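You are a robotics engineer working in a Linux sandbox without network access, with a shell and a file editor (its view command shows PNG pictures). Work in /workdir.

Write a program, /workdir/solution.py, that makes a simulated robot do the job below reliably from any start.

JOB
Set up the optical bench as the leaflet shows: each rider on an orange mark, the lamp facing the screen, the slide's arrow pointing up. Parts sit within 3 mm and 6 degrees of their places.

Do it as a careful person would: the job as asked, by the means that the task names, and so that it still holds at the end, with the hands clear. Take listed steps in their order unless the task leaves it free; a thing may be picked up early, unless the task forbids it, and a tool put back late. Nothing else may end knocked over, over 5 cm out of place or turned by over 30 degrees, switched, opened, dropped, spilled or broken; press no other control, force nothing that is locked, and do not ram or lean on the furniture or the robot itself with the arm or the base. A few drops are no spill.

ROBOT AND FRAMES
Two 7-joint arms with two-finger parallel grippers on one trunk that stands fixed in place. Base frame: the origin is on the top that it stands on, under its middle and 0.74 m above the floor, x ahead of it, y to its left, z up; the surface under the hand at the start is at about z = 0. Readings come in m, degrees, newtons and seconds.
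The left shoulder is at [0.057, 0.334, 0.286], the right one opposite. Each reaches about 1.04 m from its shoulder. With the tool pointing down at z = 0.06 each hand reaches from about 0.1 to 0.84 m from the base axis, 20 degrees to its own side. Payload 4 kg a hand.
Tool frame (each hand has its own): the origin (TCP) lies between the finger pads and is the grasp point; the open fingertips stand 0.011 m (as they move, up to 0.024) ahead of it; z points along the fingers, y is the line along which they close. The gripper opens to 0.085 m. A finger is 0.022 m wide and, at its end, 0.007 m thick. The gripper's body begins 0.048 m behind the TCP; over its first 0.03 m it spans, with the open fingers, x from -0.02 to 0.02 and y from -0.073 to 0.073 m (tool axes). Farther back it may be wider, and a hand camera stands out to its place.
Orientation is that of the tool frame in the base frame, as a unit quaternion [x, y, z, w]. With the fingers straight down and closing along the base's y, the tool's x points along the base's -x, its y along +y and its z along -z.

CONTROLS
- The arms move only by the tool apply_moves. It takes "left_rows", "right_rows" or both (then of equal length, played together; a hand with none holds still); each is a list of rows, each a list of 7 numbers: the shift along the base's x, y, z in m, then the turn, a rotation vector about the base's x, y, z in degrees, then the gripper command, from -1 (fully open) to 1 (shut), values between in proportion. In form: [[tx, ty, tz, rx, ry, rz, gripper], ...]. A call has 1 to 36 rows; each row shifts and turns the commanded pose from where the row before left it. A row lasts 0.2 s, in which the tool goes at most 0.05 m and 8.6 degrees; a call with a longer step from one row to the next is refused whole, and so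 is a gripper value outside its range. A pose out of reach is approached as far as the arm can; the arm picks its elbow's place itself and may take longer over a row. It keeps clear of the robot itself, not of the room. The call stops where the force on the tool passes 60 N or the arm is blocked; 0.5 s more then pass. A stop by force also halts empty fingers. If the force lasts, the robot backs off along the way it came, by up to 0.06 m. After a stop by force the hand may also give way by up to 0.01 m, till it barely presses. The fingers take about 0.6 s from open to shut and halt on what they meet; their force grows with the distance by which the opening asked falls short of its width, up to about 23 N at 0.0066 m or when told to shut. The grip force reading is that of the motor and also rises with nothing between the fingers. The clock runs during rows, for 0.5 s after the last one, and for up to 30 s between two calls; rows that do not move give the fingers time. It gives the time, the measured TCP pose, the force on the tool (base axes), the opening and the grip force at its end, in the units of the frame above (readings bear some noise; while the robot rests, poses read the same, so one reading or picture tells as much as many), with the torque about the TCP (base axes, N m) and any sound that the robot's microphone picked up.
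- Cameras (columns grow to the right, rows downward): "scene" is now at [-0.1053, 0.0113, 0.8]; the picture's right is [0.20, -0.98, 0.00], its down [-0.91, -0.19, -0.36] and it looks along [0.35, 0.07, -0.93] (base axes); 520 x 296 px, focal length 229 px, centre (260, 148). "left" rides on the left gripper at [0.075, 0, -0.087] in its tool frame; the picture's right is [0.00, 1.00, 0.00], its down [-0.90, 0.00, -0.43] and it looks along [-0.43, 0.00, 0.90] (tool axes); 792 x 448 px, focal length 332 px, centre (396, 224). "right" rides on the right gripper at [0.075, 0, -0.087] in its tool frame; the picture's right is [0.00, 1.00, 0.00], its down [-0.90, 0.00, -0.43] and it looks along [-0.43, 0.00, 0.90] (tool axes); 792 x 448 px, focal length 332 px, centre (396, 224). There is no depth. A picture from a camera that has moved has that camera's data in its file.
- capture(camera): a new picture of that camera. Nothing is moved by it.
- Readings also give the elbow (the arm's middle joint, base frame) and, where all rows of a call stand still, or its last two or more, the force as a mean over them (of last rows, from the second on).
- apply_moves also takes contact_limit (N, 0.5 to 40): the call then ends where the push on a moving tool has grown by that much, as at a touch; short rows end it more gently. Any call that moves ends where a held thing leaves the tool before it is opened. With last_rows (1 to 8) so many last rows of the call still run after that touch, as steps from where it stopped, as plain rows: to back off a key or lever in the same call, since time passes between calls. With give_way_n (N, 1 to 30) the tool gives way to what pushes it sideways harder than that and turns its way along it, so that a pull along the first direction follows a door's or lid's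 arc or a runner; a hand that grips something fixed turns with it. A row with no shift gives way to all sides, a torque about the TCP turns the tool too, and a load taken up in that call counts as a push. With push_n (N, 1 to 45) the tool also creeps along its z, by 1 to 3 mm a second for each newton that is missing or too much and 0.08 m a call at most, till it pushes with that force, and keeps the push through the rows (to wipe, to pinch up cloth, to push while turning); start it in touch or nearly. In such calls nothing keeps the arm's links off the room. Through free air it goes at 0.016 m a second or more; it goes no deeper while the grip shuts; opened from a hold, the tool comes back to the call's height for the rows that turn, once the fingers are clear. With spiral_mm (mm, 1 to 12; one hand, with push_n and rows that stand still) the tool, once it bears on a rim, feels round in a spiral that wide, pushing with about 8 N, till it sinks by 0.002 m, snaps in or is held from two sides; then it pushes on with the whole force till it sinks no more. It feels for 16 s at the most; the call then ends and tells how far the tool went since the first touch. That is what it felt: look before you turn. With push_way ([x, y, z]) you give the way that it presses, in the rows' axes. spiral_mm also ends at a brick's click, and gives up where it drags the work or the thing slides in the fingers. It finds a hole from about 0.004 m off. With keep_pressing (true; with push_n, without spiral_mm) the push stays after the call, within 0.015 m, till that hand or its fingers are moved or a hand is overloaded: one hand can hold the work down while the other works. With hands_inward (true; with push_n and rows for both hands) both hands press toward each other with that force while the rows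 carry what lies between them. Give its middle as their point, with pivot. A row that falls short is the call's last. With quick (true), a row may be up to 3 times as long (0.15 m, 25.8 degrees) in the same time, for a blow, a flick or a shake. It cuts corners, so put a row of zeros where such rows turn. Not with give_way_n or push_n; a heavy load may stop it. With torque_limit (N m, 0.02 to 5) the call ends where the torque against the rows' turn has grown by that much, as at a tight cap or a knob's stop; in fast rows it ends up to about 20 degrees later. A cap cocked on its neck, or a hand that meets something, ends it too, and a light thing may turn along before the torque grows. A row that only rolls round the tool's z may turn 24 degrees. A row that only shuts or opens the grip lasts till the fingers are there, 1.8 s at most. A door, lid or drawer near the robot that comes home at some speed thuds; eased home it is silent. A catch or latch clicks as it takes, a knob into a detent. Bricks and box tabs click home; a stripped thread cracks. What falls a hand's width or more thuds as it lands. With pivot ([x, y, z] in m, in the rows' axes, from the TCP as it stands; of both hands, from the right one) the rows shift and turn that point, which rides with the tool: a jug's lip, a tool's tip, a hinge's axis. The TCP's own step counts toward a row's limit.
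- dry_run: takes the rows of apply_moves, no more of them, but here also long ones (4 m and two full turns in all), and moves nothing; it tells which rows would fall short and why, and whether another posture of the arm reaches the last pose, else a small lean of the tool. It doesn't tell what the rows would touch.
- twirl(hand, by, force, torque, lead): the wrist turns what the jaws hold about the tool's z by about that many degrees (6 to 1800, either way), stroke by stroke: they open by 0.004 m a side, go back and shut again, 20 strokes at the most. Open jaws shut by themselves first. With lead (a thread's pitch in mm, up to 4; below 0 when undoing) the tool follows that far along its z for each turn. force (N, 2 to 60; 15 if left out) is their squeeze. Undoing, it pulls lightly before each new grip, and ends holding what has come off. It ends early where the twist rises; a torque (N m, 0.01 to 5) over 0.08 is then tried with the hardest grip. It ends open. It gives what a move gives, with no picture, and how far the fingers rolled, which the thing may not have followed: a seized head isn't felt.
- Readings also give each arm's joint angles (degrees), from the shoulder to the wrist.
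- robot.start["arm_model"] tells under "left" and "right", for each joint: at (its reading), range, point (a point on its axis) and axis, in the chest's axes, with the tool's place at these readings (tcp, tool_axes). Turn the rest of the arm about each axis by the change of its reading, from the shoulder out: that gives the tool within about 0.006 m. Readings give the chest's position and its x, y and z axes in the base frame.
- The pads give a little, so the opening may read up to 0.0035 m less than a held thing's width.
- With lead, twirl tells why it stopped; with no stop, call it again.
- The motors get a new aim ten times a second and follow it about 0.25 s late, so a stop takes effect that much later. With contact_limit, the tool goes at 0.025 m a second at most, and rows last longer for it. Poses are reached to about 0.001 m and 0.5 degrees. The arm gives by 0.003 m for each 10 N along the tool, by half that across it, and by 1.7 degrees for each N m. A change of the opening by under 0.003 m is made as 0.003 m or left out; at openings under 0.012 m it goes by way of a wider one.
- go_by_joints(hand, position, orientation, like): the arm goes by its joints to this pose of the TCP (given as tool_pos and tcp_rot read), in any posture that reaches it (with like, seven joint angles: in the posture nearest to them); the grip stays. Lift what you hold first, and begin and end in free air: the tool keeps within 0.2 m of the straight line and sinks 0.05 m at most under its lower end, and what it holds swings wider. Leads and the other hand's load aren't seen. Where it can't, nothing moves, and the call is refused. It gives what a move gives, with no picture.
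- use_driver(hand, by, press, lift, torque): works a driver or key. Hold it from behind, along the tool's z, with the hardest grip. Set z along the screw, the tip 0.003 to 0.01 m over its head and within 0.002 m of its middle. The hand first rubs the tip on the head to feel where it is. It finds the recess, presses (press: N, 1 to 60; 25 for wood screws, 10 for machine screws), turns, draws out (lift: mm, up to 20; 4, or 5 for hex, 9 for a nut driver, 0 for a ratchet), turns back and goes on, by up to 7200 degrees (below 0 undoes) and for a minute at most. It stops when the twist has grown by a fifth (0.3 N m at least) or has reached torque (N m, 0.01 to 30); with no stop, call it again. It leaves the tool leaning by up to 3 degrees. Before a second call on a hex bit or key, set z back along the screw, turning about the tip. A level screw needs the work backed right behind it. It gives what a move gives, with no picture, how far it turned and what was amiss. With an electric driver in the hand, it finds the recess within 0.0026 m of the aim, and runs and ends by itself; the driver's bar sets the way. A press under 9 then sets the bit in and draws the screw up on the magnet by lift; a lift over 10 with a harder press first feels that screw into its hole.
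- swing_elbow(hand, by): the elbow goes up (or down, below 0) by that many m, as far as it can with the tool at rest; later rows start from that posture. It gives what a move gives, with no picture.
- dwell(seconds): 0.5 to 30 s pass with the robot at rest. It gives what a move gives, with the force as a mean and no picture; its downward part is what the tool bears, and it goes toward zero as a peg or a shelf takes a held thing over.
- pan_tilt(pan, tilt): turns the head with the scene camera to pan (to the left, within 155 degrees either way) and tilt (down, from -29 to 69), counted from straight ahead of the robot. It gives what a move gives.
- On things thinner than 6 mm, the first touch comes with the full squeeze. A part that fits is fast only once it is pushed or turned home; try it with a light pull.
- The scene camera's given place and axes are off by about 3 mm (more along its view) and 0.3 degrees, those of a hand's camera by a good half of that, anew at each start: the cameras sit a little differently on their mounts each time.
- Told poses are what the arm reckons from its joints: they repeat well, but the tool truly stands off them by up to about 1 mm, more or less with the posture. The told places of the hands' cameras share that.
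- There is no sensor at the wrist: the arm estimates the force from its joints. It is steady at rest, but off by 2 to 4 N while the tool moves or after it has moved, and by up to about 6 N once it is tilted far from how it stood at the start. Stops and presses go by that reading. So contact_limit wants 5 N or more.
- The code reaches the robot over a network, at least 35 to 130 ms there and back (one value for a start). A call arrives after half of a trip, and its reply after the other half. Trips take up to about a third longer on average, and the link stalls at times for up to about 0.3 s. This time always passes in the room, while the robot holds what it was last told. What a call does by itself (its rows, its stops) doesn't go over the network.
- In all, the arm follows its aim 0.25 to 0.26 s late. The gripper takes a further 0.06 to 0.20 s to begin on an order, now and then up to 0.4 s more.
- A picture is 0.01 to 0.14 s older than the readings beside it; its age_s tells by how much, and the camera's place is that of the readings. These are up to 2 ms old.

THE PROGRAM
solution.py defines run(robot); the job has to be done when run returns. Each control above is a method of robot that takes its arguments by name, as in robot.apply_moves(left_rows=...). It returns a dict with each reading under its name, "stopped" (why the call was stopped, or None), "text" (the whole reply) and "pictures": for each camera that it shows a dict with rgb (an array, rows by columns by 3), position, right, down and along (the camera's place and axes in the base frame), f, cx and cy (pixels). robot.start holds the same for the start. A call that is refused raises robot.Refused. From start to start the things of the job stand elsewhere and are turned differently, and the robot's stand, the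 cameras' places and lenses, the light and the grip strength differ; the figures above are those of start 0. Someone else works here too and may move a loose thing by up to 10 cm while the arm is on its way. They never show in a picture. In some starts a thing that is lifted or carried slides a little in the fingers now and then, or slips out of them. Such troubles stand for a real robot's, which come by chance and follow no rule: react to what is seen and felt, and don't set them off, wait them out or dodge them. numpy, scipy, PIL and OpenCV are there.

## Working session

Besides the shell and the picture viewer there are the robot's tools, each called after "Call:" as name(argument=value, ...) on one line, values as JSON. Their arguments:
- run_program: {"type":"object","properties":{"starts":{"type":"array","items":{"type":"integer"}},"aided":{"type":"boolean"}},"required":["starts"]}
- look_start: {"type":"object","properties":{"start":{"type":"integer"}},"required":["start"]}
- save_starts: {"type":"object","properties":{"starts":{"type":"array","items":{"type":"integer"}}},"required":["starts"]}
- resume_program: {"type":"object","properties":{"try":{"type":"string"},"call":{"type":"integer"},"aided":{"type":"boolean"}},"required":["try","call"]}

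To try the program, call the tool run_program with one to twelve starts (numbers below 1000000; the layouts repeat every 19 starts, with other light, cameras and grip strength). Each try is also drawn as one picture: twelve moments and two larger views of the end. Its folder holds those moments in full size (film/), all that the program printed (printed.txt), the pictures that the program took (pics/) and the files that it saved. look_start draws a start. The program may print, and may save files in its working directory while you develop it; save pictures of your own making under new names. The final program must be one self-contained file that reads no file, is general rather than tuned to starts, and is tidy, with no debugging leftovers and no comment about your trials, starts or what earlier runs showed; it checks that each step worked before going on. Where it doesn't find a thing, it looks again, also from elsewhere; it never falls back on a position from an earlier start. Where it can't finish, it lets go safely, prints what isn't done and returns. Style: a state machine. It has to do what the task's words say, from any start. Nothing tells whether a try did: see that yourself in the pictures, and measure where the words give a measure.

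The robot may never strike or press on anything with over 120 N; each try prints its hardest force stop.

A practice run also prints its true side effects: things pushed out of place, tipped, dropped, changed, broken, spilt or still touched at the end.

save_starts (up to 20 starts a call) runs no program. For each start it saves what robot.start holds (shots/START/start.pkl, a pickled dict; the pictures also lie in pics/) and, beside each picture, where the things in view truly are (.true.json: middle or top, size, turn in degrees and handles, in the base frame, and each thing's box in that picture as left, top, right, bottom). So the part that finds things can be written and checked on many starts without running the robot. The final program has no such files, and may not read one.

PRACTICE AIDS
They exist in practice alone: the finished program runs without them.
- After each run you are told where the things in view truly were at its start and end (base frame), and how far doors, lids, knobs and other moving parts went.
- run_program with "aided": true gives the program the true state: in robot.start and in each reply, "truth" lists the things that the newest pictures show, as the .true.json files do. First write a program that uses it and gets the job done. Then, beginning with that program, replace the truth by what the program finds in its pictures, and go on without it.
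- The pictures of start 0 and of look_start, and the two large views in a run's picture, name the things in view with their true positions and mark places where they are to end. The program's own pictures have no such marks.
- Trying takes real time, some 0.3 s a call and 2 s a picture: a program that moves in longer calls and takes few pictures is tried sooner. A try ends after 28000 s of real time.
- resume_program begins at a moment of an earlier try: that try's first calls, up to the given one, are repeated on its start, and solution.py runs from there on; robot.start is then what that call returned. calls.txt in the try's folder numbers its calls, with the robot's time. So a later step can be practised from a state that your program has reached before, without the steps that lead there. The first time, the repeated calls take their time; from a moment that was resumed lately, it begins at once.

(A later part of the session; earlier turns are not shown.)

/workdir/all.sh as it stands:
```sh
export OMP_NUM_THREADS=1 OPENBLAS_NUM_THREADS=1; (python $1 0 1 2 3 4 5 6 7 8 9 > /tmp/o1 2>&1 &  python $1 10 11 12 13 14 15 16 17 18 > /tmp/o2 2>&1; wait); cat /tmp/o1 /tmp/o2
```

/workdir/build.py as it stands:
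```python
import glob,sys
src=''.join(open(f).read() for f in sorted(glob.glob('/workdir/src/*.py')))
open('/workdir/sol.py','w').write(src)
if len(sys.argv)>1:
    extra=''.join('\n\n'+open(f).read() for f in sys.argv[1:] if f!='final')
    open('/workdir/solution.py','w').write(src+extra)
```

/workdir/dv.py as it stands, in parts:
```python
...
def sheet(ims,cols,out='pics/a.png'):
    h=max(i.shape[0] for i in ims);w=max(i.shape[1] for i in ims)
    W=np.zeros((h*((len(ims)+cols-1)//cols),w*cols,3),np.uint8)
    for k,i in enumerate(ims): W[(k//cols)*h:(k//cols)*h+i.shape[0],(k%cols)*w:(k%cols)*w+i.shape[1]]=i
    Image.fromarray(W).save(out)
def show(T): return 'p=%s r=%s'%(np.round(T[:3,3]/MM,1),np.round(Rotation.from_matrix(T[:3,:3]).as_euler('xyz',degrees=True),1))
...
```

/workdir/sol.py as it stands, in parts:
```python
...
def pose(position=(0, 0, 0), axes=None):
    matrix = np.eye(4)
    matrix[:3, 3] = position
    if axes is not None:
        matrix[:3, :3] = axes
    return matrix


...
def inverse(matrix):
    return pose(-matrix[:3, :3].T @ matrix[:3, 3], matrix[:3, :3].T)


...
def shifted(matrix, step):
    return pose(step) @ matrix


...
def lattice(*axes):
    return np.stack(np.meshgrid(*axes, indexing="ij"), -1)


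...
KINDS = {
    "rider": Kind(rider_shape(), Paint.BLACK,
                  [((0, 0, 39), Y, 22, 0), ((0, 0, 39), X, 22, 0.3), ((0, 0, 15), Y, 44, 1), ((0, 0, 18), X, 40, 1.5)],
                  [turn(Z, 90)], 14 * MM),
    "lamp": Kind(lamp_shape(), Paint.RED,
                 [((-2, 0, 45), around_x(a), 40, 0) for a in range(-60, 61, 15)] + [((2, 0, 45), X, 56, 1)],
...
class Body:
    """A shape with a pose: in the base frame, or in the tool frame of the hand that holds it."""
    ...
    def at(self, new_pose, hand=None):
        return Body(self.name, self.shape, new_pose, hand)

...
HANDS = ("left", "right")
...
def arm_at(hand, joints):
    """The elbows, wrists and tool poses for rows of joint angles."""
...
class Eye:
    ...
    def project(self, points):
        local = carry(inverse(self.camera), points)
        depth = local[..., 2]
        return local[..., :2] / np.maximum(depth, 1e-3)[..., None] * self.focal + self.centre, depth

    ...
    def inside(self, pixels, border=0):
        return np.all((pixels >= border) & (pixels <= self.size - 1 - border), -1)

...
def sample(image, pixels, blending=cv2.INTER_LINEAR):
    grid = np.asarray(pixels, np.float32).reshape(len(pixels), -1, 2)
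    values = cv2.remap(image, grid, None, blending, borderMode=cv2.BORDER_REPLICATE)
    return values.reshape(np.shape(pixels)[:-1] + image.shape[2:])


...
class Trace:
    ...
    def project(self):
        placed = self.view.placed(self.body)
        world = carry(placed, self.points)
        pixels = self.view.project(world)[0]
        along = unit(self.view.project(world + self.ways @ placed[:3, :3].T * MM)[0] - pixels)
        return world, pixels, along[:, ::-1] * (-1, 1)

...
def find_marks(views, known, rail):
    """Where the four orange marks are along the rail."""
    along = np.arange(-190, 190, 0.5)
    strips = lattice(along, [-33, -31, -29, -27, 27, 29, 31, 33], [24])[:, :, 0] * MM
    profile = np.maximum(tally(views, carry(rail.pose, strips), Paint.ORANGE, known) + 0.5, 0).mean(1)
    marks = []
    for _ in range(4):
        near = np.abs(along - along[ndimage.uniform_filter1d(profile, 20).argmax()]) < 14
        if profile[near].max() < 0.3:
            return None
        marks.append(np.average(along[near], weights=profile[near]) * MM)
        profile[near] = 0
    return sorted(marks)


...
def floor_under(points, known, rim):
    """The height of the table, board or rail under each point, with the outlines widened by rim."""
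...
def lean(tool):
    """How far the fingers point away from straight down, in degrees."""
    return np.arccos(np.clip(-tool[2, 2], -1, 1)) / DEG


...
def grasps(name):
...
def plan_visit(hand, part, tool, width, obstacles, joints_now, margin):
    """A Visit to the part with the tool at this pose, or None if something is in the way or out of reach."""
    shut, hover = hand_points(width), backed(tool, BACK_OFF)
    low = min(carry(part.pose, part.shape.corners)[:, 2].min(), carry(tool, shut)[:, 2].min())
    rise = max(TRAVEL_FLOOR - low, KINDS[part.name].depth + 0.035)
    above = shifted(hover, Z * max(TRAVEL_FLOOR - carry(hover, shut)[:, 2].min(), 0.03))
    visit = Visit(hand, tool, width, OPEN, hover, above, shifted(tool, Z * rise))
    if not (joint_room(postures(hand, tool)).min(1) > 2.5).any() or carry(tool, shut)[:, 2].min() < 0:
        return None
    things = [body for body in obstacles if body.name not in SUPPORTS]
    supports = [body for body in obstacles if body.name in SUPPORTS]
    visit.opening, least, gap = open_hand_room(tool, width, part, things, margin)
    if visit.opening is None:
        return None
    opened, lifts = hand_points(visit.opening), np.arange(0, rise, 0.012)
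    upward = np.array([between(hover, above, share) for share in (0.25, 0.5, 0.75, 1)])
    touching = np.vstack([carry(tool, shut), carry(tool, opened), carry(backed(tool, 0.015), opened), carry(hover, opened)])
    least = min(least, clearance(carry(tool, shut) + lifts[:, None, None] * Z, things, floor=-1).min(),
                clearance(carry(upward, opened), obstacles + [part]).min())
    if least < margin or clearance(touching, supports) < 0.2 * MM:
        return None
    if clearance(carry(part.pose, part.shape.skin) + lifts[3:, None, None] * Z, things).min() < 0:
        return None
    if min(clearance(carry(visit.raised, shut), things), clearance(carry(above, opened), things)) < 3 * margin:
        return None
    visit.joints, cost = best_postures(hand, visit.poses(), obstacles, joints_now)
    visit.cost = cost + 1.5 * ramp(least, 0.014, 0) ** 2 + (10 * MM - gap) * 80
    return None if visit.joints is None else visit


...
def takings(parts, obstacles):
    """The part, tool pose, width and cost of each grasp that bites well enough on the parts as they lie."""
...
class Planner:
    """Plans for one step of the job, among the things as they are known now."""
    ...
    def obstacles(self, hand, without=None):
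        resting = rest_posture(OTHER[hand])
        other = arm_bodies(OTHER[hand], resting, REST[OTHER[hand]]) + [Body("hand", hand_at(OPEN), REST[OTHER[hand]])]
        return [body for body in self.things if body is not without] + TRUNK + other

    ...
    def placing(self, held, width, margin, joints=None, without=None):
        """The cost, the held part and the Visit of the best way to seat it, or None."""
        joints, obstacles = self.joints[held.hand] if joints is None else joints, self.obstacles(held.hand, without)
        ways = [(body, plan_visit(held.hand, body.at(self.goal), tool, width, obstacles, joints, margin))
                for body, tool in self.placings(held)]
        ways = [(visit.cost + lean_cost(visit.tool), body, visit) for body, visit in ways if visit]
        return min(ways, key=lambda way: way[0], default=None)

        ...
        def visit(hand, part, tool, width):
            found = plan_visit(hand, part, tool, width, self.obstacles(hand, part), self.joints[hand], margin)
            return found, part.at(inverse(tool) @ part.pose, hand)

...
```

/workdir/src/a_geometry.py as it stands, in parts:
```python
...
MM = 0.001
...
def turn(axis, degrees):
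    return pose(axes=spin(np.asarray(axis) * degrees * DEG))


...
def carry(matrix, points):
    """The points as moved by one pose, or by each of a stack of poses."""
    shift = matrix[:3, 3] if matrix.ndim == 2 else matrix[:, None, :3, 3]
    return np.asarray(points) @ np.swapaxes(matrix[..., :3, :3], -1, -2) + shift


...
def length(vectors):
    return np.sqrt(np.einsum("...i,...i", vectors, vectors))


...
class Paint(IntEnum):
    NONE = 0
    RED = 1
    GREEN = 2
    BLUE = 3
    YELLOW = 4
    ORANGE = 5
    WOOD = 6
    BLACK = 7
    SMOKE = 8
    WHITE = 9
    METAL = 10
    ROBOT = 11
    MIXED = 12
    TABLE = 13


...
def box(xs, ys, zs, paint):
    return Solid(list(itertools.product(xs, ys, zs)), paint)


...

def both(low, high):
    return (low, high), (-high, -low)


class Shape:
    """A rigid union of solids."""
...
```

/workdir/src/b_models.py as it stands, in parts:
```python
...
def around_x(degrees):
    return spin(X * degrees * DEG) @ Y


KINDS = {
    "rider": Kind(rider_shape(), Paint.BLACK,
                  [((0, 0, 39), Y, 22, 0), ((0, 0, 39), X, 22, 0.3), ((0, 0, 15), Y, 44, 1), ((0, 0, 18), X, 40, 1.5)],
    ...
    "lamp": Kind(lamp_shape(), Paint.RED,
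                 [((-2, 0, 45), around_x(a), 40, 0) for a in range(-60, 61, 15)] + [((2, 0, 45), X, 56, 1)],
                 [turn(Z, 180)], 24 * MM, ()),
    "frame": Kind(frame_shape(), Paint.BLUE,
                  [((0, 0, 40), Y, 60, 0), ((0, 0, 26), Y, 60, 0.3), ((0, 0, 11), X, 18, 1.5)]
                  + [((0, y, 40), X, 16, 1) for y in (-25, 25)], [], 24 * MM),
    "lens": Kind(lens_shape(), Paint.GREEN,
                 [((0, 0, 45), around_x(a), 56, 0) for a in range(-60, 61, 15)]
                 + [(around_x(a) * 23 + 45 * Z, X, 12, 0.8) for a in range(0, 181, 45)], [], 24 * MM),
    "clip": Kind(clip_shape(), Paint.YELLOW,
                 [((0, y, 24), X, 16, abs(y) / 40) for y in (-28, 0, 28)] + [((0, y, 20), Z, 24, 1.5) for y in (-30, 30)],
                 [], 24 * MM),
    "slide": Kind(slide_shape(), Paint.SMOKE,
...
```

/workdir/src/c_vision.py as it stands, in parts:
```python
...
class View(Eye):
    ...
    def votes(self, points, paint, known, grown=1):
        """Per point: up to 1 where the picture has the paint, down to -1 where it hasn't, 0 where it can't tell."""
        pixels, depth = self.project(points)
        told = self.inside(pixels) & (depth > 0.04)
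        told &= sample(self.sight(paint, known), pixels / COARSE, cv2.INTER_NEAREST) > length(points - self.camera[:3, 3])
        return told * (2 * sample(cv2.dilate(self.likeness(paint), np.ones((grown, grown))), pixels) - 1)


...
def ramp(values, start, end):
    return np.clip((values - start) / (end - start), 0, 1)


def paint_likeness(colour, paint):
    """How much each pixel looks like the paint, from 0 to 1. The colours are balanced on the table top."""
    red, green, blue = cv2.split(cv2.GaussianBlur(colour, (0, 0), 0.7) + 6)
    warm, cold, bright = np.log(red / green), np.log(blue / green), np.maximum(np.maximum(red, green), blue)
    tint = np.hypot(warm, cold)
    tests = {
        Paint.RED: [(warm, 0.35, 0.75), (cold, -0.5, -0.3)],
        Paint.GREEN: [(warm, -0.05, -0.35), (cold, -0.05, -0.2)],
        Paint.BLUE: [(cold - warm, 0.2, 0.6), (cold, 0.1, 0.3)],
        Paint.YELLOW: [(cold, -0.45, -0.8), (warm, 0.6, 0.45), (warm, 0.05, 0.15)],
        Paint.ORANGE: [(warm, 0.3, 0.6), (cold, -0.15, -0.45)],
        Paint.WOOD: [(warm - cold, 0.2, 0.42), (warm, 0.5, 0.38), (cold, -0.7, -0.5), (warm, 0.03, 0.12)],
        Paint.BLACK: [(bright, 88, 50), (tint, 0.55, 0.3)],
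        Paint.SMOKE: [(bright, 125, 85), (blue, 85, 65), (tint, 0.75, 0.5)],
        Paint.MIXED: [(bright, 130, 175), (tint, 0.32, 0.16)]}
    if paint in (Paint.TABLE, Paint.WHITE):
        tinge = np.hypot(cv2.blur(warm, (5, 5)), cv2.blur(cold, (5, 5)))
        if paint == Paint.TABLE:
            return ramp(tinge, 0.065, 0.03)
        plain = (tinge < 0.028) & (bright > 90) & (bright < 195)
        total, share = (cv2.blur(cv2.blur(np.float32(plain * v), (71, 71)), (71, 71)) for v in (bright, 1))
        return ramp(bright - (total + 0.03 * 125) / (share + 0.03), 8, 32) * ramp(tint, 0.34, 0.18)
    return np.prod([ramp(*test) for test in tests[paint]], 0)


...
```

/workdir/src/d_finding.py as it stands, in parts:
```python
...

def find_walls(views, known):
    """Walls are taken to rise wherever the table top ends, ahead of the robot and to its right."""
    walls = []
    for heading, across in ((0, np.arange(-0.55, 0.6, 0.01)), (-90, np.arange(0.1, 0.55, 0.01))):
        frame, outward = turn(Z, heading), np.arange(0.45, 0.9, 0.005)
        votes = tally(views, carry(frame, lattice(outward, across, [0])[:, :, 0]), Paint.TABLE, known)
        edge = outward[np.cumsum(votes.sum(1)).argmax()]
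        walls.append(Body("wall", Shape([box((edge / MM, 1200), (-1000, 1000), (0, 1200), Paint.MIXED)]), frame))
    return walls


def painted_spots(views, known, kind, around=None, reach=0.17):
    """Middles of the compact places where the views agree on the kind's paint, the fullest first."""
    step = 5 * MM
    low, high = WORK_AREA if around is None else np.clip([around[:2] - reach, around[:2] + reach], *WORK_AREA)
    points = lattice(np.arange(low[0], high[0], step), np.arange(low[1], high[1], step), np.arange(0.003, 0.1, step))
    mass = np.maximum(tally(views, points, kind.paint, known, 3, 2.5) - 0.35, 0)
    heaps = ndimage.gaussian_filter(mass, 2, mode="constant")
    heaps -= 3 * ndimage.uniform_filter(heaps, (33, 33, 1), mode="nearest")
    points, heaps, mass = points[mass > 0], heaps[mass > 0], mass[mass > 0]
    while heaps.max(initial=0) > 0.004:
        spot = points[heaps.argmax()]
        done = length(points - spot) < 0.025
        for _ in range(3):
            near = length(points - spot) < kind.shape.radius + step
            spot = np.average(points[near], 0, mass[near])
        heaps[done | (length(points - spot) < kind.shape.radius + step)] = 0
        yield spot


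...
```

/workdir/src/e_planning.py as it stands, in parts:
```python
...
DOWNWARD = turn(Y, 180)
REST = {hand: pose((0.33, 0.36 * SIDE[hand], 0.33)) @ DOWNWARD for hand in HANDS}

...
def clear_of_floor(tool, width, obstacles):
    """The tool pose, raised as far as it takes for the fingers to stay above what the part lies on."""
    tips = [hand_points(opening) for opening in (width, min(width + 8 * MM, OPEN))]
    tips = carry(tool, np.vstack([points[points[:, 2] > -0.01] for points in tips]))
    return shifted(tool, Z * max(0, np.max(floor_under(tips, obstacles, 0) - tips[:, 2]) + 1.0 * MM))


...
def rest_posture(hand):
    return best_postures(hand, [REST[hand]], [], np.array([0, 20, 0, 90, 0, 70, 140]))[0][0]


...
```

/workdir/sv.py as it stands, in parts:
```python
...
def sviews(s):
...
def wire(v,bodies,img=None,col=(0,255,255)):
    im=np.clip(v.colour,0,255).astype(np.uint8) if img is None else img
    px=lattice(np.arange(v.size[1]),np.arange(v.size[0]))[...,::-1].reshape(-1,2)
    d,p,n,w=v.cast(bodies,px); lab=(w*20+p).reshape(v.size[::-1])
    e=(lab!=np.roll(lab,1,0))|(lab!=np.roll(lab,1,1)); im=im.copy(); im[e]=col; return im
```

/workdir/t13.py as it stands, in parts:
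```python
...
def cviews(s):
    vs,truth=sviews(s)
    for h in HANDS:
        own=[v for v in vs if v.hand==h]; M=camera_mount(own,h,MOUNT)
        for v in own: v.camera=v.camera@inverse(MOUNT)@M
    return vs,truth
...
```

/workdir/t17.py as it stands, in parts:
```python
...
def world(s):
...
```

```bash
cd /workdir && time bash all.sh t17.py
```

```text
0 22s 0.70 0.89 rid:r w22 30>30 r12 | rid:l w22 15>15 r12 | rid:l w22 15>15 r12 | rid:l w22 31>30 r12 | lam:r w40 0>0 r11 | fra:r w60 15>15 r11 | len:l w56 28>47 r4None | cli:r w16 15>15 r11 | sli:l w3 0>0 r12 | scr:l w3 2>0 r12
1 60s 0.90 0.90 rid:l w22 0>0 r12 | rid:l w22 0>0 r11 | rid:r w22 30>30 r12 | rid:l w22 15>15 r11 | lam:l w40 17>HO r1None T44 | fra:r w60 0>0 r12 | lens:NONE | cli:r w16 15>15 r12 | sli:l w3 0>0 r12 | scr:l w3 0>0 r13
2 18s 0.85 0.90 rid:r w22 15>15 r21 | rid:l w22 15>15 r11 | rid:l w22 0>0 r11 | rid:r w22 30>30 rNoneNone | lamp:NONE | fra:l w60 30>30 r2None | len:r w56 15>15 r11 | cli:r w16 30>30 r11 | sli:l w3 0>0 r12
3 20s 0.75 0.81 rid:l w22 15>15 r11 | rid:l w22 0>0 r12 | rid:l w22 15>15 r11 | rid:l w22 30>30 r12 | lam:l w40 32>47 r22 | fra:r w60 15>15 r12 | len:r w56 16>77 r12 T5 | cli:r w16 15>15 r11 | sli:l w3 0>0 r12 | scr:l w3 0>0 r11
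4 25s 0.79 0.90 rid:l w22 0>0 r12 | rid:l w22 0>0 r11 | rid:r w22 30>30 r12 | rid:l w22 30>30 r12 | lam:l w40 30>60 r13 T5 | fra:r w60 0>0 r11 | len:r w56 0>0 r11 | cli:r w16 15>15 r12 | sli:l w3 2>0 r12 | scr:l w3 0>0 r12
5 20s 0.70 0.82 rid:l w22 15>15 r11 | rid:l w22 15>15 r12 | rid:l w22 15>15 r11 | rid:r w22 30>30 r12 | lam:r w40 1>0 r12 | fra:l w60 45>45 r22 | len:r w56 24>47 r12 | cli:r w16 15>15 r11 | sli:l w3 1>0 r12 | scr:l w3 0>0 r12
6 20s 0.84 0.90 rid:l w22 15>15 r12 | rid:l w22 15>15 r12 | rid:l w22 30>30 r11 | rid:r w22 30>30 r12 | lam:r w40 21>21 r12 | fra:r w60 30>30 r12 | len:r w56 60>33 r12 | cli:l w16 15>15 r22 | sli:l w3 0>0 r12 | scr:l w3 2>0 r12
7 16s 0.70 0.78 rid:r w22 15>15 r11 | rid:l w22 15>15 r12 | rid:l w22 0>0 r11 | rid:l w22 0>0 r11 | lam:r w40 1>0 r12 | fra:r w60 15>15 r11 | len:r w56 0>0 r11 | cli:r w16 15>15 r11 | sli:l w3 0>0 r12 | scr:l w3 0>0 r11
8 26s 0.75 0.87 rid:l w22 15>15 r12 T5 | rid:r w22 30>30 r13 | rid:l w22 15>15 r11 | rid:l w22 30>30 r12 | lam:r w40 15>76 r12 | fra:r w60 0>0 r12 | len:r w56 48>47 r12 | cli:r w16 0>0 r12 | sli:l w3 2>0 r12 | scr:l w3 0>0 r11
9 20s 0.88 0.90 rid:l w22 15>15 r12 | rid:l w22 0>0 r11 | rid:l w22 15>15 r12 | rid:r w22 30>30 rNone2 | lam:r w40 31>47 r12 | fra:r w60 30>30 r12 | len:r w56 0>0 r12 | cli:r w16 15>15 r12 | sli:l w3 1>0 r12 | scr:l w3 15>15 r11
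10 24s 0.75 0.68 rid:r w22 30>30 r12 | rid:l w22 15>15 r12 | rid:l w22 15>15 r12 | rid:r w22 30>30 rNoneNone | lam:r w40 1>0 r11 | fra:r w60 15>15 r11 | len:r w56 48>52 r12 T5 | cli:r w16 15>15 r11 | sli:l w3 3>0 r12 | scr:l w3 0>0 r12
11 17s 0.75 0.69 rid:l w22 0>0 r12 | rid:l w22 1>0 r12 | rid:l w22 1>0 r11 | rid:l w22 15>15 r12 | lam:r w40 0>0 r11 | fra:r w60 0>0 r12 | len:l w56 9>60 r12 | cli:r w16 15>15 r12 | sli:l w3 1>0 r12 | scr:l w3 4>0 r11
12 14s 0.90 0.90 rid:r w22 15>15 r22 | rid:r w22 30>30 r12 | rid:l w22 15>15 r12 | rid:r w22 30>30 rNoneNone | lam:r w40 0>0 r12 | fra:r w60 0>0 r11 | len:r w56 0>0 r11 | cli:r w16 15>15 r11 | sli:l w3 0>0 r12 | scr:l w3 1>0 r11
13 16s 0.75 0.69 rid:l w22 0>0 r12 | rid:l w22 0>0 r11 | rid:l w22 15>15 r12 | rid:r w22 30>30 r32 | lam:r w40 15>15 r11 | fra:l w60 15>15 r12 | len:l w56 46>52 rNone3 | cli:r w16 15>15 r11 | sli:l w3 0>0 r13 | scr:l w3 0>0 r12
14 114s 0.90 0.90 rid:l w22 15>15 r12 | rid:l w22 0>0 r11 | rid:l w22 30>30 r12 | rid:l w22 30>30 r12 | lam:r w40 15>15 r12 | fra:r w60 0>0 r11 | len:r w56 27>HO r1None T96 | cli:r w16 15>15 r11 | sli:l w3 2>0 r12 | scr:l w3 0>0 r11
15 15s 0.70 0.69 rid:l w22 0>0 r12 | rid:l w22 0>0 r12 | rid:l w22 15>15 r12 | rid:l w22 15>15 r11 | lam:r w56 1>75 r12 | fra:r w60 30>30 r12 | len:r w56 0>0 r11 | cli:l w16 15>15 r21 | sli:l w3 0>0 r12 | scr:l w3 15>15 r11
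16 11s 0.75 0.90 rid:l w22 0>0 r11 | rid:l w22 0>0 r12 | rid:l w22 0>0 r11 | rid:l w22 0>0 r11 | lam:r w40 1>0 r12 | fra:r w60 0>0 r11 | len:r w56 0>0 r11 | cli:r w16 15>15 r12 | sli:l w3 1>0 r12 | scr:l w3 0>0 r12
17 19s 0.90 0.72 rid:l w22 30>30 r12 T5 | rid:l w22 15>15 r12 | rid:l w22 15>15 r12 | rid:l w22 30>30 r12 | lam:r w40 1>0 r12 | fra:r w60 15>15 r11 | len:r w56 0>0 r11 | cli:l w16 14>0 r11 | sli:l w3 15>15 r12 | scr:l w3 0>0 r12
18 17s 0.75 0.88 rid:r w22 30>30 r12 | rid:r w22 15>15 r21 | rid:l w22 15>15 r12 | rid:l w22 30>30 r12 | lam:r w40 1>0 r11 | fra:l w16 30>60 r22 | len:r w56 63>41 r12 | cli:r w16 15>15 r11 | sli:l w3 0>0 r12 | scr:l w3 2>0 r11
real	4m12.532s
user	8m19.494s
sys	0m0.720s
```

```bash
cd /workdir && cat > t18.py <<'E'
from t13 import *
ims=[]
for s in map(int,sys.argv[1:]):
    vs,truth=sviews(s)
    # plan mosaics of the far strip, from the two high views
    for k in (0,1,3):
        v=vs[k]
        P=lattice(np.arange(0.95,0.0,-0.003),np.arange(0.9,-0.95,-0.003),[0])[:,:,0]
        px,d=v.project(P); im=sample(v.colour,px); im[~(v.inside(px)&(d>0))]=0
        im=np.clip(im,0,255).astype(np.uint8)
        for x in (0.6,0.7,0.8): im[int((0.95-x)/0.003),::6]=(255,0,0)
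        for y in (-0.6,-0.7,-0.8): im[::6,int((0.9-y)/0.003)]=(255,0,0)
        ims.append(im)
sheet(ims,3)
E
python t18.py 1 2 12 14
```

```text
(no output)
```

View /workdir/pics/a.png

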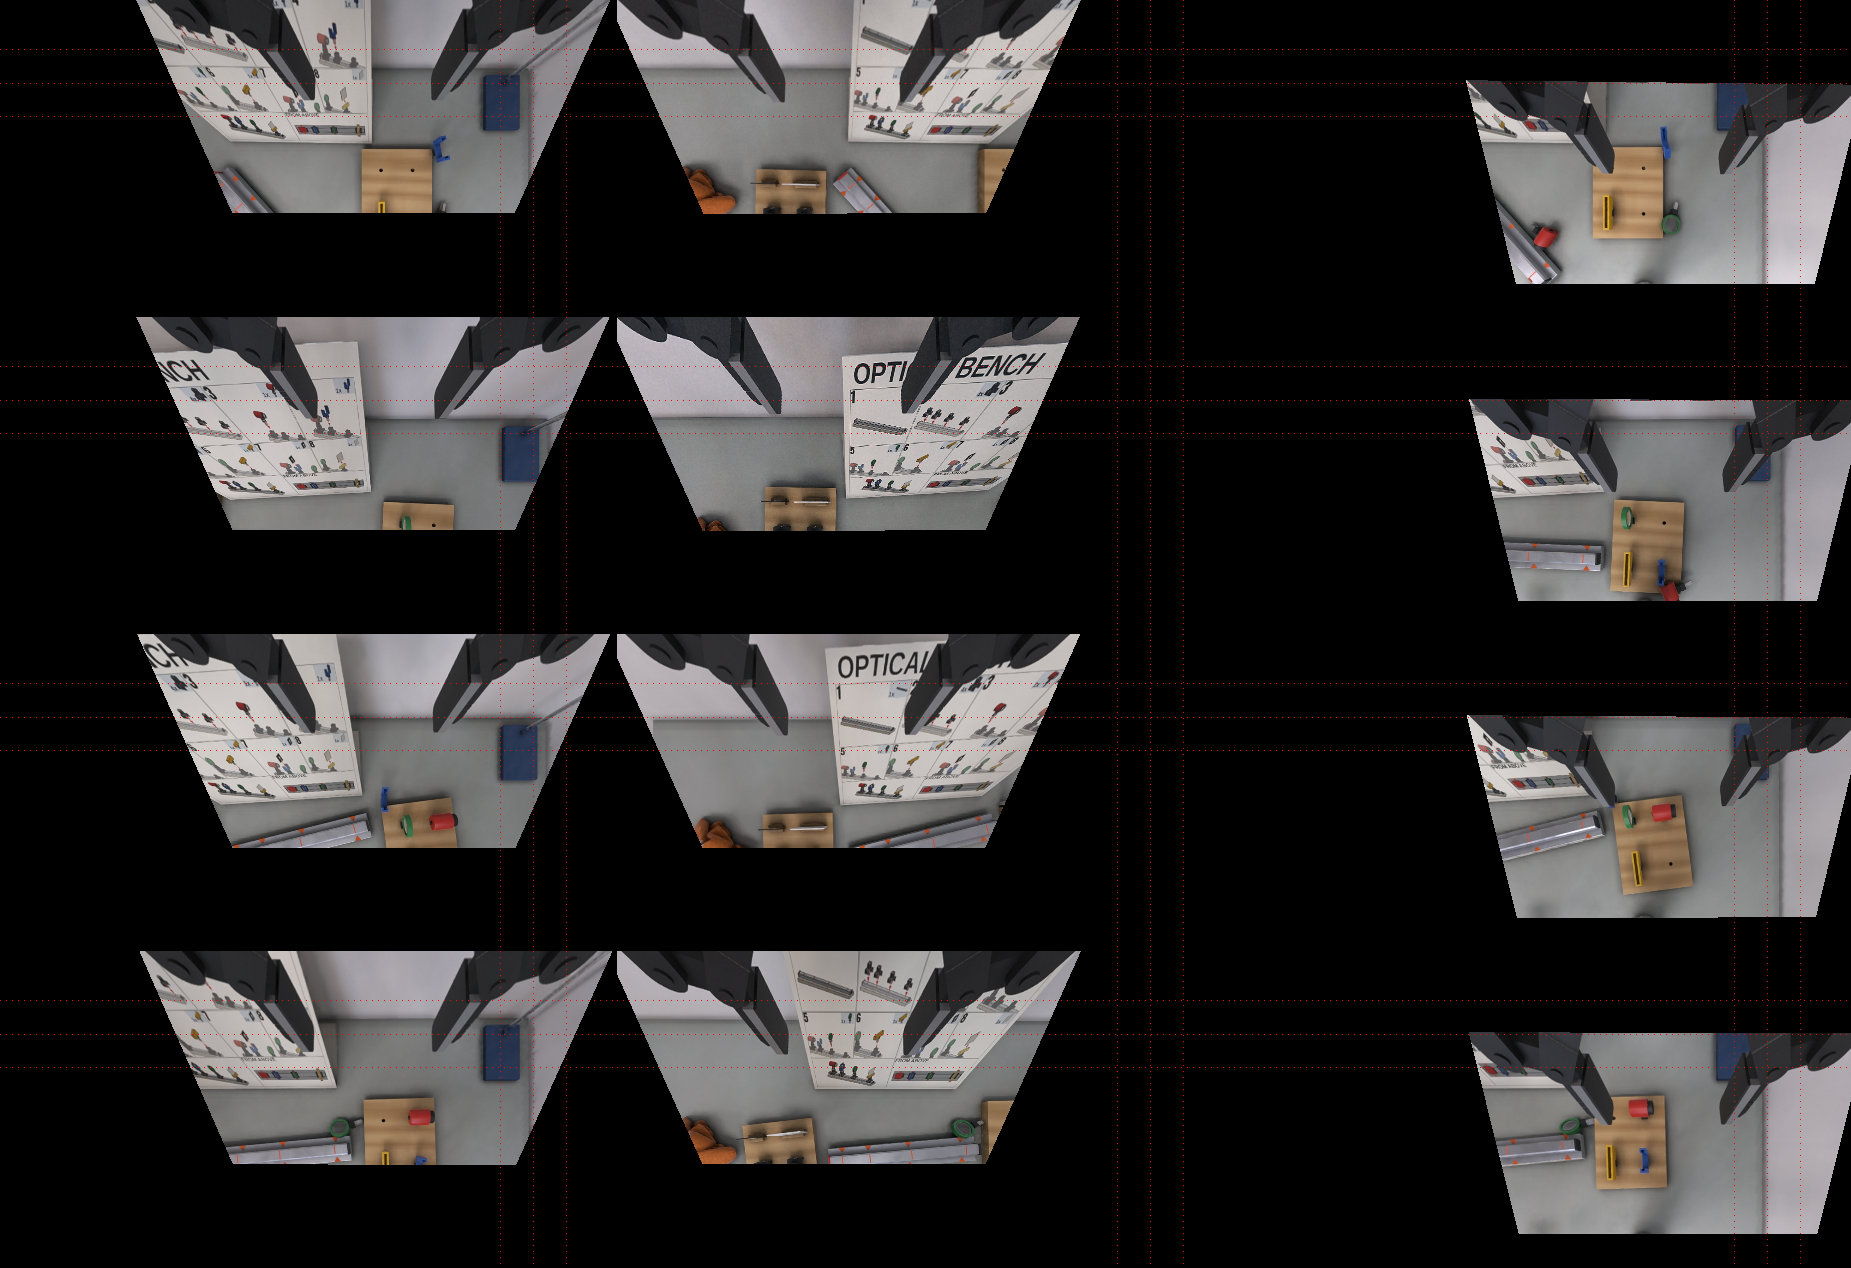

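```bash
cd /workdir && python - <<'E'
import re
s=open('src/d_finding.py').read()
a=s.index('def find_walls'); b=s.index('def painted_spots')
s=s[:a]+'''def find_walls(views, known):
    """Walls are taken to rise wherever the table top ends, ahead of the robot and to its right."""
    walls, outward = [], np.arange(0.5, 0.9, 0.004)
    for heading, across in ((0, np.arange(-0.55, 0.6, 0.01)), (-90, np.arange(0.1, 0.55, 0.01))):
        points, steps = carry(turn(Z, heading), lattice(outward, across, [0])[:, :, 0]), []
        for view in views:
            tone = np.log(sample(view.colour, view.project(points)[0]) + 6)
            tone[view.votes(points, Paint.WHITE, known) == 0] = np.nan
            steps.append(length(tone[4:] - tone[:-4]))
        steps = np.ma.masked_invalid(np.hstack(steps))
        edge = outward[2:-2][np.argmax(np.ma.median(steps, 1).filled(0) * ramp(steps.count(1), 10, 30))]
        walls.append(Body("wall", Shape([box((edge / MM, 1200), (-1000, 1000), (0, 1200), Paint.MIXED)]), turn(Z, heading)))
    return walls


'''+s[b:]
open('src/d_finding.py','w').write(s)
s=open('src/c_vision.py').read()
s=s.replace('''    if paint in (Paint.TABLE, Paint.WHITE):
        tinge = np.hypot(cv2.blur(warm, (5, 5)), cv2.blur(cold, (5, 5)))
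        if paint == Paint.TABLE:
            return ramp(tinge, 0.065, 0.03)
''','''    if paint == Paint.WHITE:
        tinge = np.hypot(cv2.blur(warm, (5, 5)), cv2.blur(cold, (5, 5)))
''')
open('src/c_vision.py','w').write(s)
s=open('src/a_geometry.py').read()
s=s.replace('    TABLE = 13\n','').replace('''def both(low, high):
    return (low, high), (-high, -low)


''','')
open('src/a_geometry.py','w').write(s)
E
grep -n "both(" src/*.py; python build.py; rm pics/walls*.pkl; cat > t19.py <<'E'
from t17 import *
for s in map(int,sys.argv[1:]):
    known,parts=world(s); L=known[0]
    st=[c for c in known if c.name=='clutter' and c.shape.high[2]>0.3]
    print(s,'%.3f %.3f'%(known[-2].shape.low[0],known[-1].shape.low[0]),'leaflet far x %.3f'%carry(L.pose,L.shape.corners)[:,0].max(),[ (c.shape.high[0].round(3),c.shape.low[1].round(3)) for c in st])
E
bash all.sh t19.py
```

```text
0 0.704 0.744 leaflet far x 0.677 [(np.float64(0.664), np.float64(-0.68))]
1 0.752 0.696 leaflet far x 0.721 [(np.float64(0.697), np.float64(-0.638))]
2 0.652 0.748 leaflet far x 0.630 [(np.float64(0.613), np.float64(-0.68))]
3 0.752 0.692 leaflet far x 0.698 [(np.float64(0.697), np.float64(-0.635))]
4 0.752 0.700 leaflet far x 0.703 [(np.float64(0.697), np.float64(-0.647))]
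5 0.700 0.696 leaflet far x 0.682 [(np.float64(0.658), np.float64(-0.638))]
6 0.704 0.692 leaflet far x 0.687 [(np.float64(0.661), np.float64(-0.635))]
7 0.704 0.788 leaflet far x 0.676 [(np.float64(0.661), np.float64(-0.68))]
8 0.756 0.700 leaflet far x 0.735 [(np.float64(0.697), np.float64(-0.644))]
9 0.700 0.692 leaflet far x 0.682 [(np.float64(0.658), np.float64(-0.635))]
10 0.752 0.692 leaflet far x 0.698 [(np.float64(0.697), np.float64(-0.638))]
11 0.752 0.700 leaflet far x 0.737 [(np.float64(0.697), np.float64(-0.644))]
12 0.704 0.744 leaflet far x 0.663 [(np.float64(0.664), np.float64(-0.68))]
13 0.756 0.696 leaflet far x 0.724 [(np.float64(0.697), np.float64(-0.641))]
14 0.752 0.696 leaflet far x 0.736 [(np.float64(0.697), np.float64(-0.638))]
15 0.700 0.696 leaflet far x 0.685 [(np.float64(0.661), np.float64(-0.641))]
16 0.756 0.696 leaflet far x 0.721 [(np.float64(0.697), np.float64(-0.641))]
17 0.756 0.592 leaflet far x 0.728 [(np.float64(0.697), np.float64(-0.539))]
18 0.704 0.740 leaflet far x 0.668 [(np.float64(0.661), np.float64(-0.68))]
```

```bash
cd /workdir && sed -i 's/pose((0.33, 0.36 \* SIDE\[hand\], 0.33))/pose((0.17, 0.46 * SIDE[hand], 0.40))/' src/e_planning.py && python build.py && cat > t20.py <<'E'
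from t17 import *
print({h:(rest_posture(h).round(),arm_at(h,rest_posture(h))[0].round(2)) for h in HANDS})
ims=[]
for s,n in ((1,'lens'),(1,'lamp'),(2,'lamp'),(14,'lens')):
    known,parts=world(s); p=[b for b in parts if b.name==n][0]; print(s,n,show(p.pose), 'rail',show(known[1].pose))
    vs,truth=cviews(s)
    vv=sorted(vs,key=lambda v:length(v.project(p.middle)[0]-v.centre))[:2]
    for v in vv:
        c=v.project(p.middle)[0]; M=np.array([[3,0,-3*(c[0]-65)],[0,3,-3*(c[1]-65)]])
        ims.append(cv2.warpAffine(wire(v,[p]),M,(390,390),flags=cv2.INTER_CUBIC)[::-1,::-1])
sheet(ims,4)
E
python t20.py
```

```text
{'left': (array([ -50.,  -20.,    0.,  105.,   -0.,   95., -130.]), array([[-0.03,  0.22,  0.68]])), 'right': (array([ -50.,  -20.,   -0.,  105.,   -0.,   95., -130.]), array([[-0.03, -0.22,  0.68]]))}
1 lens p=[ 321.9 -413.2   13.9] r=[ 84.5 -64.  -89.7] rail p=[267.7  84.3   0. ] r=[   0.     0.  -137.8]
1 lamp p=[263.6 -13.9   9.8] r=[-76.5   0.4 146.4] rail p=[267.7  84.3   0. ] r=[   0.     0.  -137.8]
2 lamp p=[ 155.5 -443.7   30.3] r=[  73.5   -1.2 -157.4] rail p=[239.7   3.6   0. ] r=[  0.    0.  -92.2]
14 lens p=[ 432.4 -164.8   10.4] r=[-72.9 -63.4   2.3] rail p=[342.6  54.8   0. ] r=[  0.    0.  -84.9]
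```

View /workdir/pics/a.png

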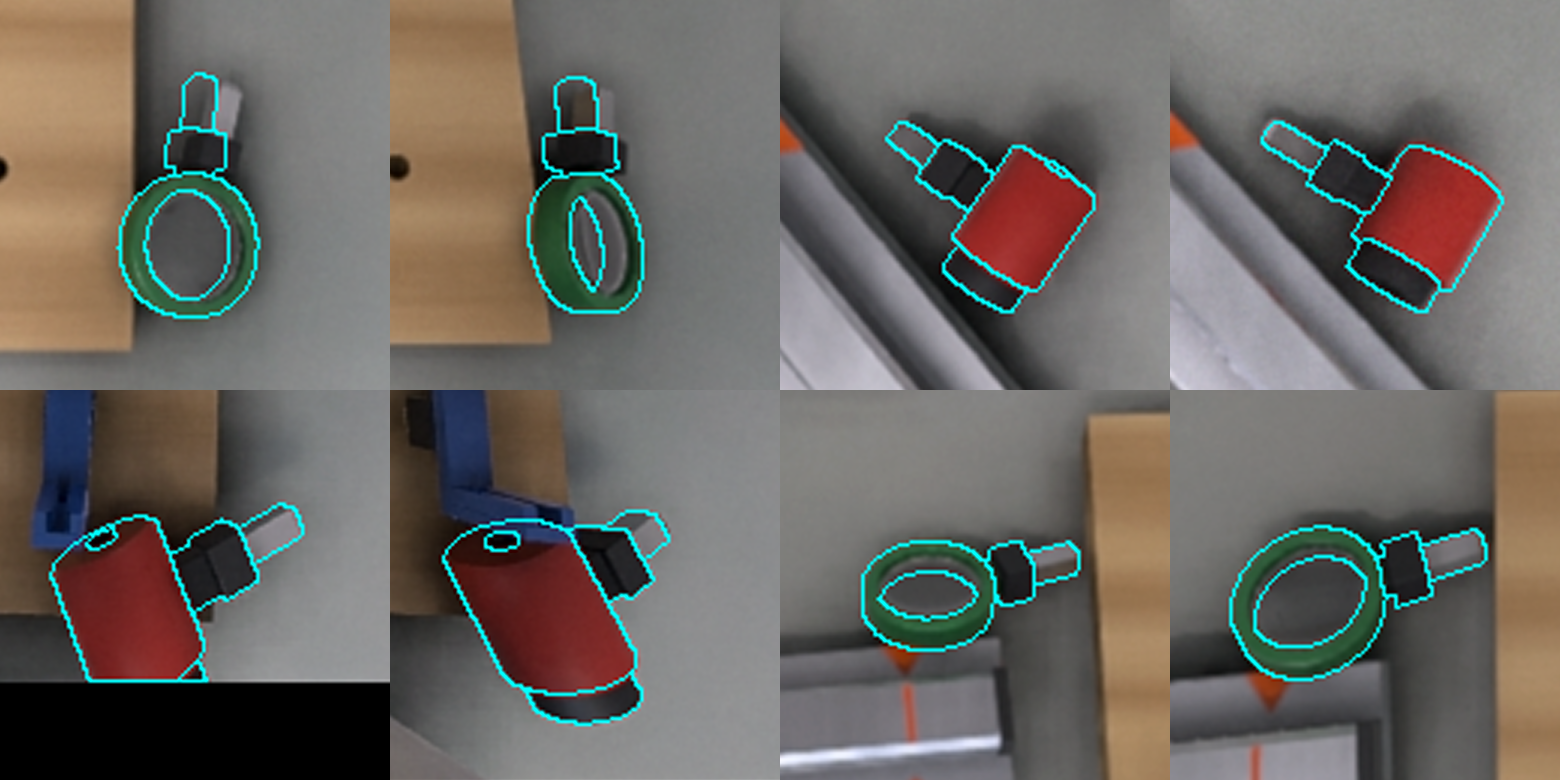

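```bash
cd /workdir && cat > t21.py <<'E'
from t17 import *
import sol,collections,inspect
src=inspect.getsource(sol.plan_visit)
n=[0]
import re
def rep(m):
    n[0]+=1; return f'WHY.append({n[0]}); return None\n'
src=re.sub(r'return None\n',rep,src).replace('return None if visit.joints is None else visit','WHY.append(8 if visit.joints is None else 9); return None if visit.joints is None else visit')
sol.WHY=[]; exec(src,sol.__dict__)
for s,nm in ((1,'lens'),(1,'lamp'),(2,'lamp'),(14,'lens')):
    known,parts=world(s); p=[b for b in parts if b.name==nm][0]; rail=known[1]
    k=0 if nm=='lamp' else 2
    seated=[Body('rider',KINDS['rider'].shape,rail.pose@pose((x,0,0.028))) for x in (-0.17,-0.095,0.02,0.17)]
    if k: seated+=[Body(m,KINDS[m].shape,rail.pose@pose((x,0,0.078))) for m,x in (('lamp',-0.17),('frame',-0.095))]
    parts=[b for b in parts if b.name not in {q.name for q in seated}]
    goal=rail.pose@pose(((-0.17,-0.095,0.02,0.17)[k],0,0.078)); J={h:rest_posture(h) for h in HANDS}
    pl=Planner(known+parts+seated,goal,J)
    T=list(takings([p],pl.things)); print(s,nm,len(grasps(nm)),len(T))
    for m in (3,1.5,0):
      for h in HANDS:
        sol.WHY.clear(); ok=[]
        for part,tool,w,c in T:
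            v=sol.plan_visit(h,part,tool,w,pl.obstacles(h,part),J[h],m*MM)
            if v: ok.append((c+v.cost,v))
        cnt=dict(collections.Counter(sol.WHY)); sol.WHY.clear()
        good=[(c,v,pl.placing(p.at(inverse(v.tool)@p.pose,h),v.width,m*MM,None,p)) for c,v in ok]
        good=sorted([(round(c+se[0],1),round(v.width*1000),round(lean(v.tool)),round(lean(se[2].tool))) for c,v,se in good if se])
        print('  ',m,h,cnt,'place',dict(collections.Counter(sol.WHY)),[tuple(map(float,g)) for g in good[:3]])
E
time python t21.py
```

```text
1 lens 952 2
   3 left {3: 2} place {} []
   3 right {1: 2} place {} []
   1.5 left {3: 2} place {} []
   1.5 right {1: 2} place {} []
   0 left {3: 2} place {} []
   0 right {1: 2} place {} []
1 lamp 588 52
   3 left {3: 21, 9: 2, 1: 14, 2: 15} place {1: 2} []
   3 right {1: 34, 3: 16, 2: 2} place {} []
   1.5 left {3: 22, 9: 4, 1: 14, 2: 8, 8: 4} place {1: 4} []
   1.5 right {1: 34, 3: 16, 2: 2} place {} []
   0 left {3: 29, 9: 4, 1: 14, 8: 1, 2: 4} place {1: 4} []
   0 right {1: 34, 3: 16, 2: 2} place {} []
2 lamp 588 64
   3 left {2: 28, 1: 36} place {} []
   3 right {1: 47, 2: 17} place {} []
   1.5 left {2: 28, 1: 36} place {} []
   1.5 right {1: 47, 2: 17} place {} []
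   0 left {2: 28, 1: 36} place {} []
   0 right {1: 47, 2: 17} place {} []
14 lens 952 10
   3 left {2: 4, 9: 2, 1: 4} place {1: 2, 2: 2} []
   3 right {2: 4, 9: 2, 8: 3, 1: 1} place {8: 1, 1: 2, 2: 1} []
   1.5 left {3: 2, 9: 2, 1: 4, 2: 2} place {1: 2, 2: 2} []
   1.5 right {3: 2, 9: 2, 8: 3, 1: 1, 2: 2} place {8: 1, 1: 2, 2: 1} []
   0 left {3: 2, 9: 2, 1: 4, 2: 2} place {1: 2, 2: 2} []
   0 right {3: 2, 9: 2, 8: 3, 1: 1, 2: 2} place {8: 1, 1: 2, 2: 1} []
real	0m8.331s
user	0m9.846s
sys	0m0.108s
```

```bash
cd /workdir && python - <<'E'
s=open('src/e_planning.py').read()
s=s.replace('''    """The tool pose, raised as far as it takes for the fingers to stay above what the part lies on."""''','''    """The tool pose, slid up along the pads as far as it takes for the fingers to stay above the floor."""''')
s=s.replace('''    return shifted(tool, Z * max(0, np.max(floor_under(tips, obstacles, 0) - tips[:, 2]) + 1.0 * MM))''','''    upward = Z - tool[:3, 1] * tool[2, 1]
    lack = np.max(floor_under(tips, obstacles, 0) - tips[:, 2]) + 1.0 * MM
    return shifted(tool, upward * max(0, lack) / max(upward[2], 0.1))''')
open('src/e_planning.py','w').write(s)
s=open('src/b_models.py').read()
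s=s.replace('''KINDS = {
''','''COLLAR = [((0, 0, 5), X, 18, 2.5), ((0, 0, 5), Y, 18, 2.5)]
KINDS = {
''')
s=s.replace('''[((-2, 0, 45), around_x(a), 40, 0) for a in range(-60, 61, 15)] + [((2, 0, 45), X, 56, 1)],''','''[((-2, 0, 45), around_x(a), 40, 0) for a in range(-60, 61, 15)] + [((2, 0, 45), X, 56, 1)]
                 + [((-21, 0, 45), around_x(a), 40, 1.5) for a in (-75, 75, 90)] + COLLAR,''')
s=s.replace('''[((0, 0, 40), Y, 60, 0), ((0, 0, 26), Y, 60, 0.3), ((0, 0, 11), X, 18, 1.5)]
                  + [((0, y, 40), X, 16, 1) for y in (-25, 25)], [], 24 * MM),''','''[((0, 0, 40), Y, 60, 0), ((0, 0, 26), Y, 60, 0.3), ((0, 0, 11), X, 18, 1.5)]
                  + [((0, y, 40), X, 16, 1) for y in (-25, 25)] + COLLAR[1:], [], 24 * MM),''')
s=s.replace('''for a in range(0, 181, 45)], [], 24 * MM),''','''for a in range(0, 181, 45)] + COLLAR, [], 24 * MM),''')
s=s.replace('''[((0, y, 24), X, 16, abs(y) / 40) for y in (-28, 0, 28)] + [((0, y, 20), Z, 24, 1.5) for y in (-30, 30)],
                 [], 24 * MM),''','''[((0, y, 24), X, 16, abs(y) / 40) for y in (-28, 0, 28)]
                 + [((0, y, 20), Z, 24, 1.5) for y in (-30, 30)] + COLLAR, [], 24 * MM),''')
open('src/b_models.py','w').write(s)
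E
python build.py; time python t21.py
```

```text
1 lens 1088 390
   3 left {1: 365, 3: 3, 2: 17, 5: 3, 8: 2} place {} []
   3 right {1: 243, 9: 90, 8: 20, 3: 37} place {1: 80, 5: 2, 2: 6} []
   1.5 left {1: 365, 3: 3, 2: 17, 8: 4, 5: 1} place {} []
   1.5 right {1: 243, 9: 90, 8: 20, 3: 37} place {1: 80, 8: 1, 5: 1, 2: 6} []
   0 left {1: 365, 3: 4, 2: 16, 8: 5} place {} []
   0 right {1: 243, 9: 90, 8: 20, 3: 37} place {1: 80, 8: 2, 2: 6} []
1 lamp 780 257
   3 left {1: 154, 3: 40, 2: 40, 9: 20, 8: 3} place {1: 8, 2: 8, 9: 2} [(5.7, 40.0, 15.0, 76.0), (5.8, 40.0, 15.0, 76.0)]
   3 right {1: 189, 2: 21, 3: 25, 9: 22} place {1: 20} []
   1.5 left {1: 154, 3: 41, 9: 26, 2: 29, 8: 7} place {1: 12, 2: 6, 9: 2, 3: 2} [(5.7, 40.0, 15.0, 76.0), (5.8, 40.0, 15.0, 76.0)]
   1.5 right {1: 189, 2: 19, 3: 25, 9: 24} place {1: 20} []
   0 left {1: 154, 3: 50, 2: 25, 9: 24, 8: 4} place {1: 10, 2: 6, 9: 2, 3: 2} [(5.7, 40.0, 15.0, 76.0), (5.8, 40.0, 15.0, 76.0)]
   0 right {1: 189, 2: 19, 3: 25, 9: 24} place {1: 20} []
2 lamp 780 308
   3 left {2: 82, 1: 222, 3: 4} place {} []
   3 right {1: 234, 2: 60, 3: 2, 8: 8, 9: 4} place {} []
   1.5 left {2: 81, 1: 222, 3: 3, 8: 2} place {} []
   1.5 right {1: 234, 2: 59, 3: 1, 9: 6, 8: 8} place {1: 2} []
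   0 left {2: 80, 1: 222, 3: 4, 8: 2} place {} []
   0 right {1: 234, 2: 57, 3: 3, 9: 6, 8: 8} place {1: 2} []
14 lens 1088 402
   3 left {1: 237, 3: 13, 2: 86, 8: 4, 9: 62} place {1: 72, 2: 42, 8: 10} []
   3 right {1: 168, 2: 107, 8: 25, 9: 76, 3: 26} place {9: 14, 1: 62, 2: 25, 8: 7} [(3.7, 56.0, 18.0, 77.0), (3.8, 56.0, 18.0, 77.0), (4.3, 56.0, 27.0, 61.0)]
   1.5 left {1: 237, 3: 18, 8: 13, 2: 49, 9: 85} place {1: 92, 2: 57, 9: 4, 8: 17} [(3.5, 56.0, 30.0, 52.0), (5.1, 56.0, 63.0, 33.0), (5.2, 56.0, 63.0, 33.0)]
   1.5 right {1: 168, 8: 28, 2: 56, 9: 114, 3: 36} place {9: 25, 1: 78, 8: 10, 2: 37} [(3.7, 56.0, 18.0, 77.0), (3.8, 56.0, 18.0, 77.0), (4.1, 56.0, 27.0, 61.0)]
   0 left {1: 237, 3: 17, 8: 13, 9: 93, 2: 42} place {1: 88, 2: 61, 9: 16, 8: 21} [(3.4, 56.0, 30.0, 52.0), (3.5, 56.0, 24.0, 60.0), (3.5, 56.0, 30.0, 52.0)]
   0 right {1: 168, 8: 27, 9: 131, 3: 34, 2: 42} place {9: 29, 1: 94, 8: 10, 2: 37} [(3.7, 56.0, 18.0, 77.0), (3.8, 56.0, 18.0, 77.0), (4.1, 56.0, 27.0, 61.0)]
real	0m50.968s
user	0m56.721s
sys	0m0.139s
```

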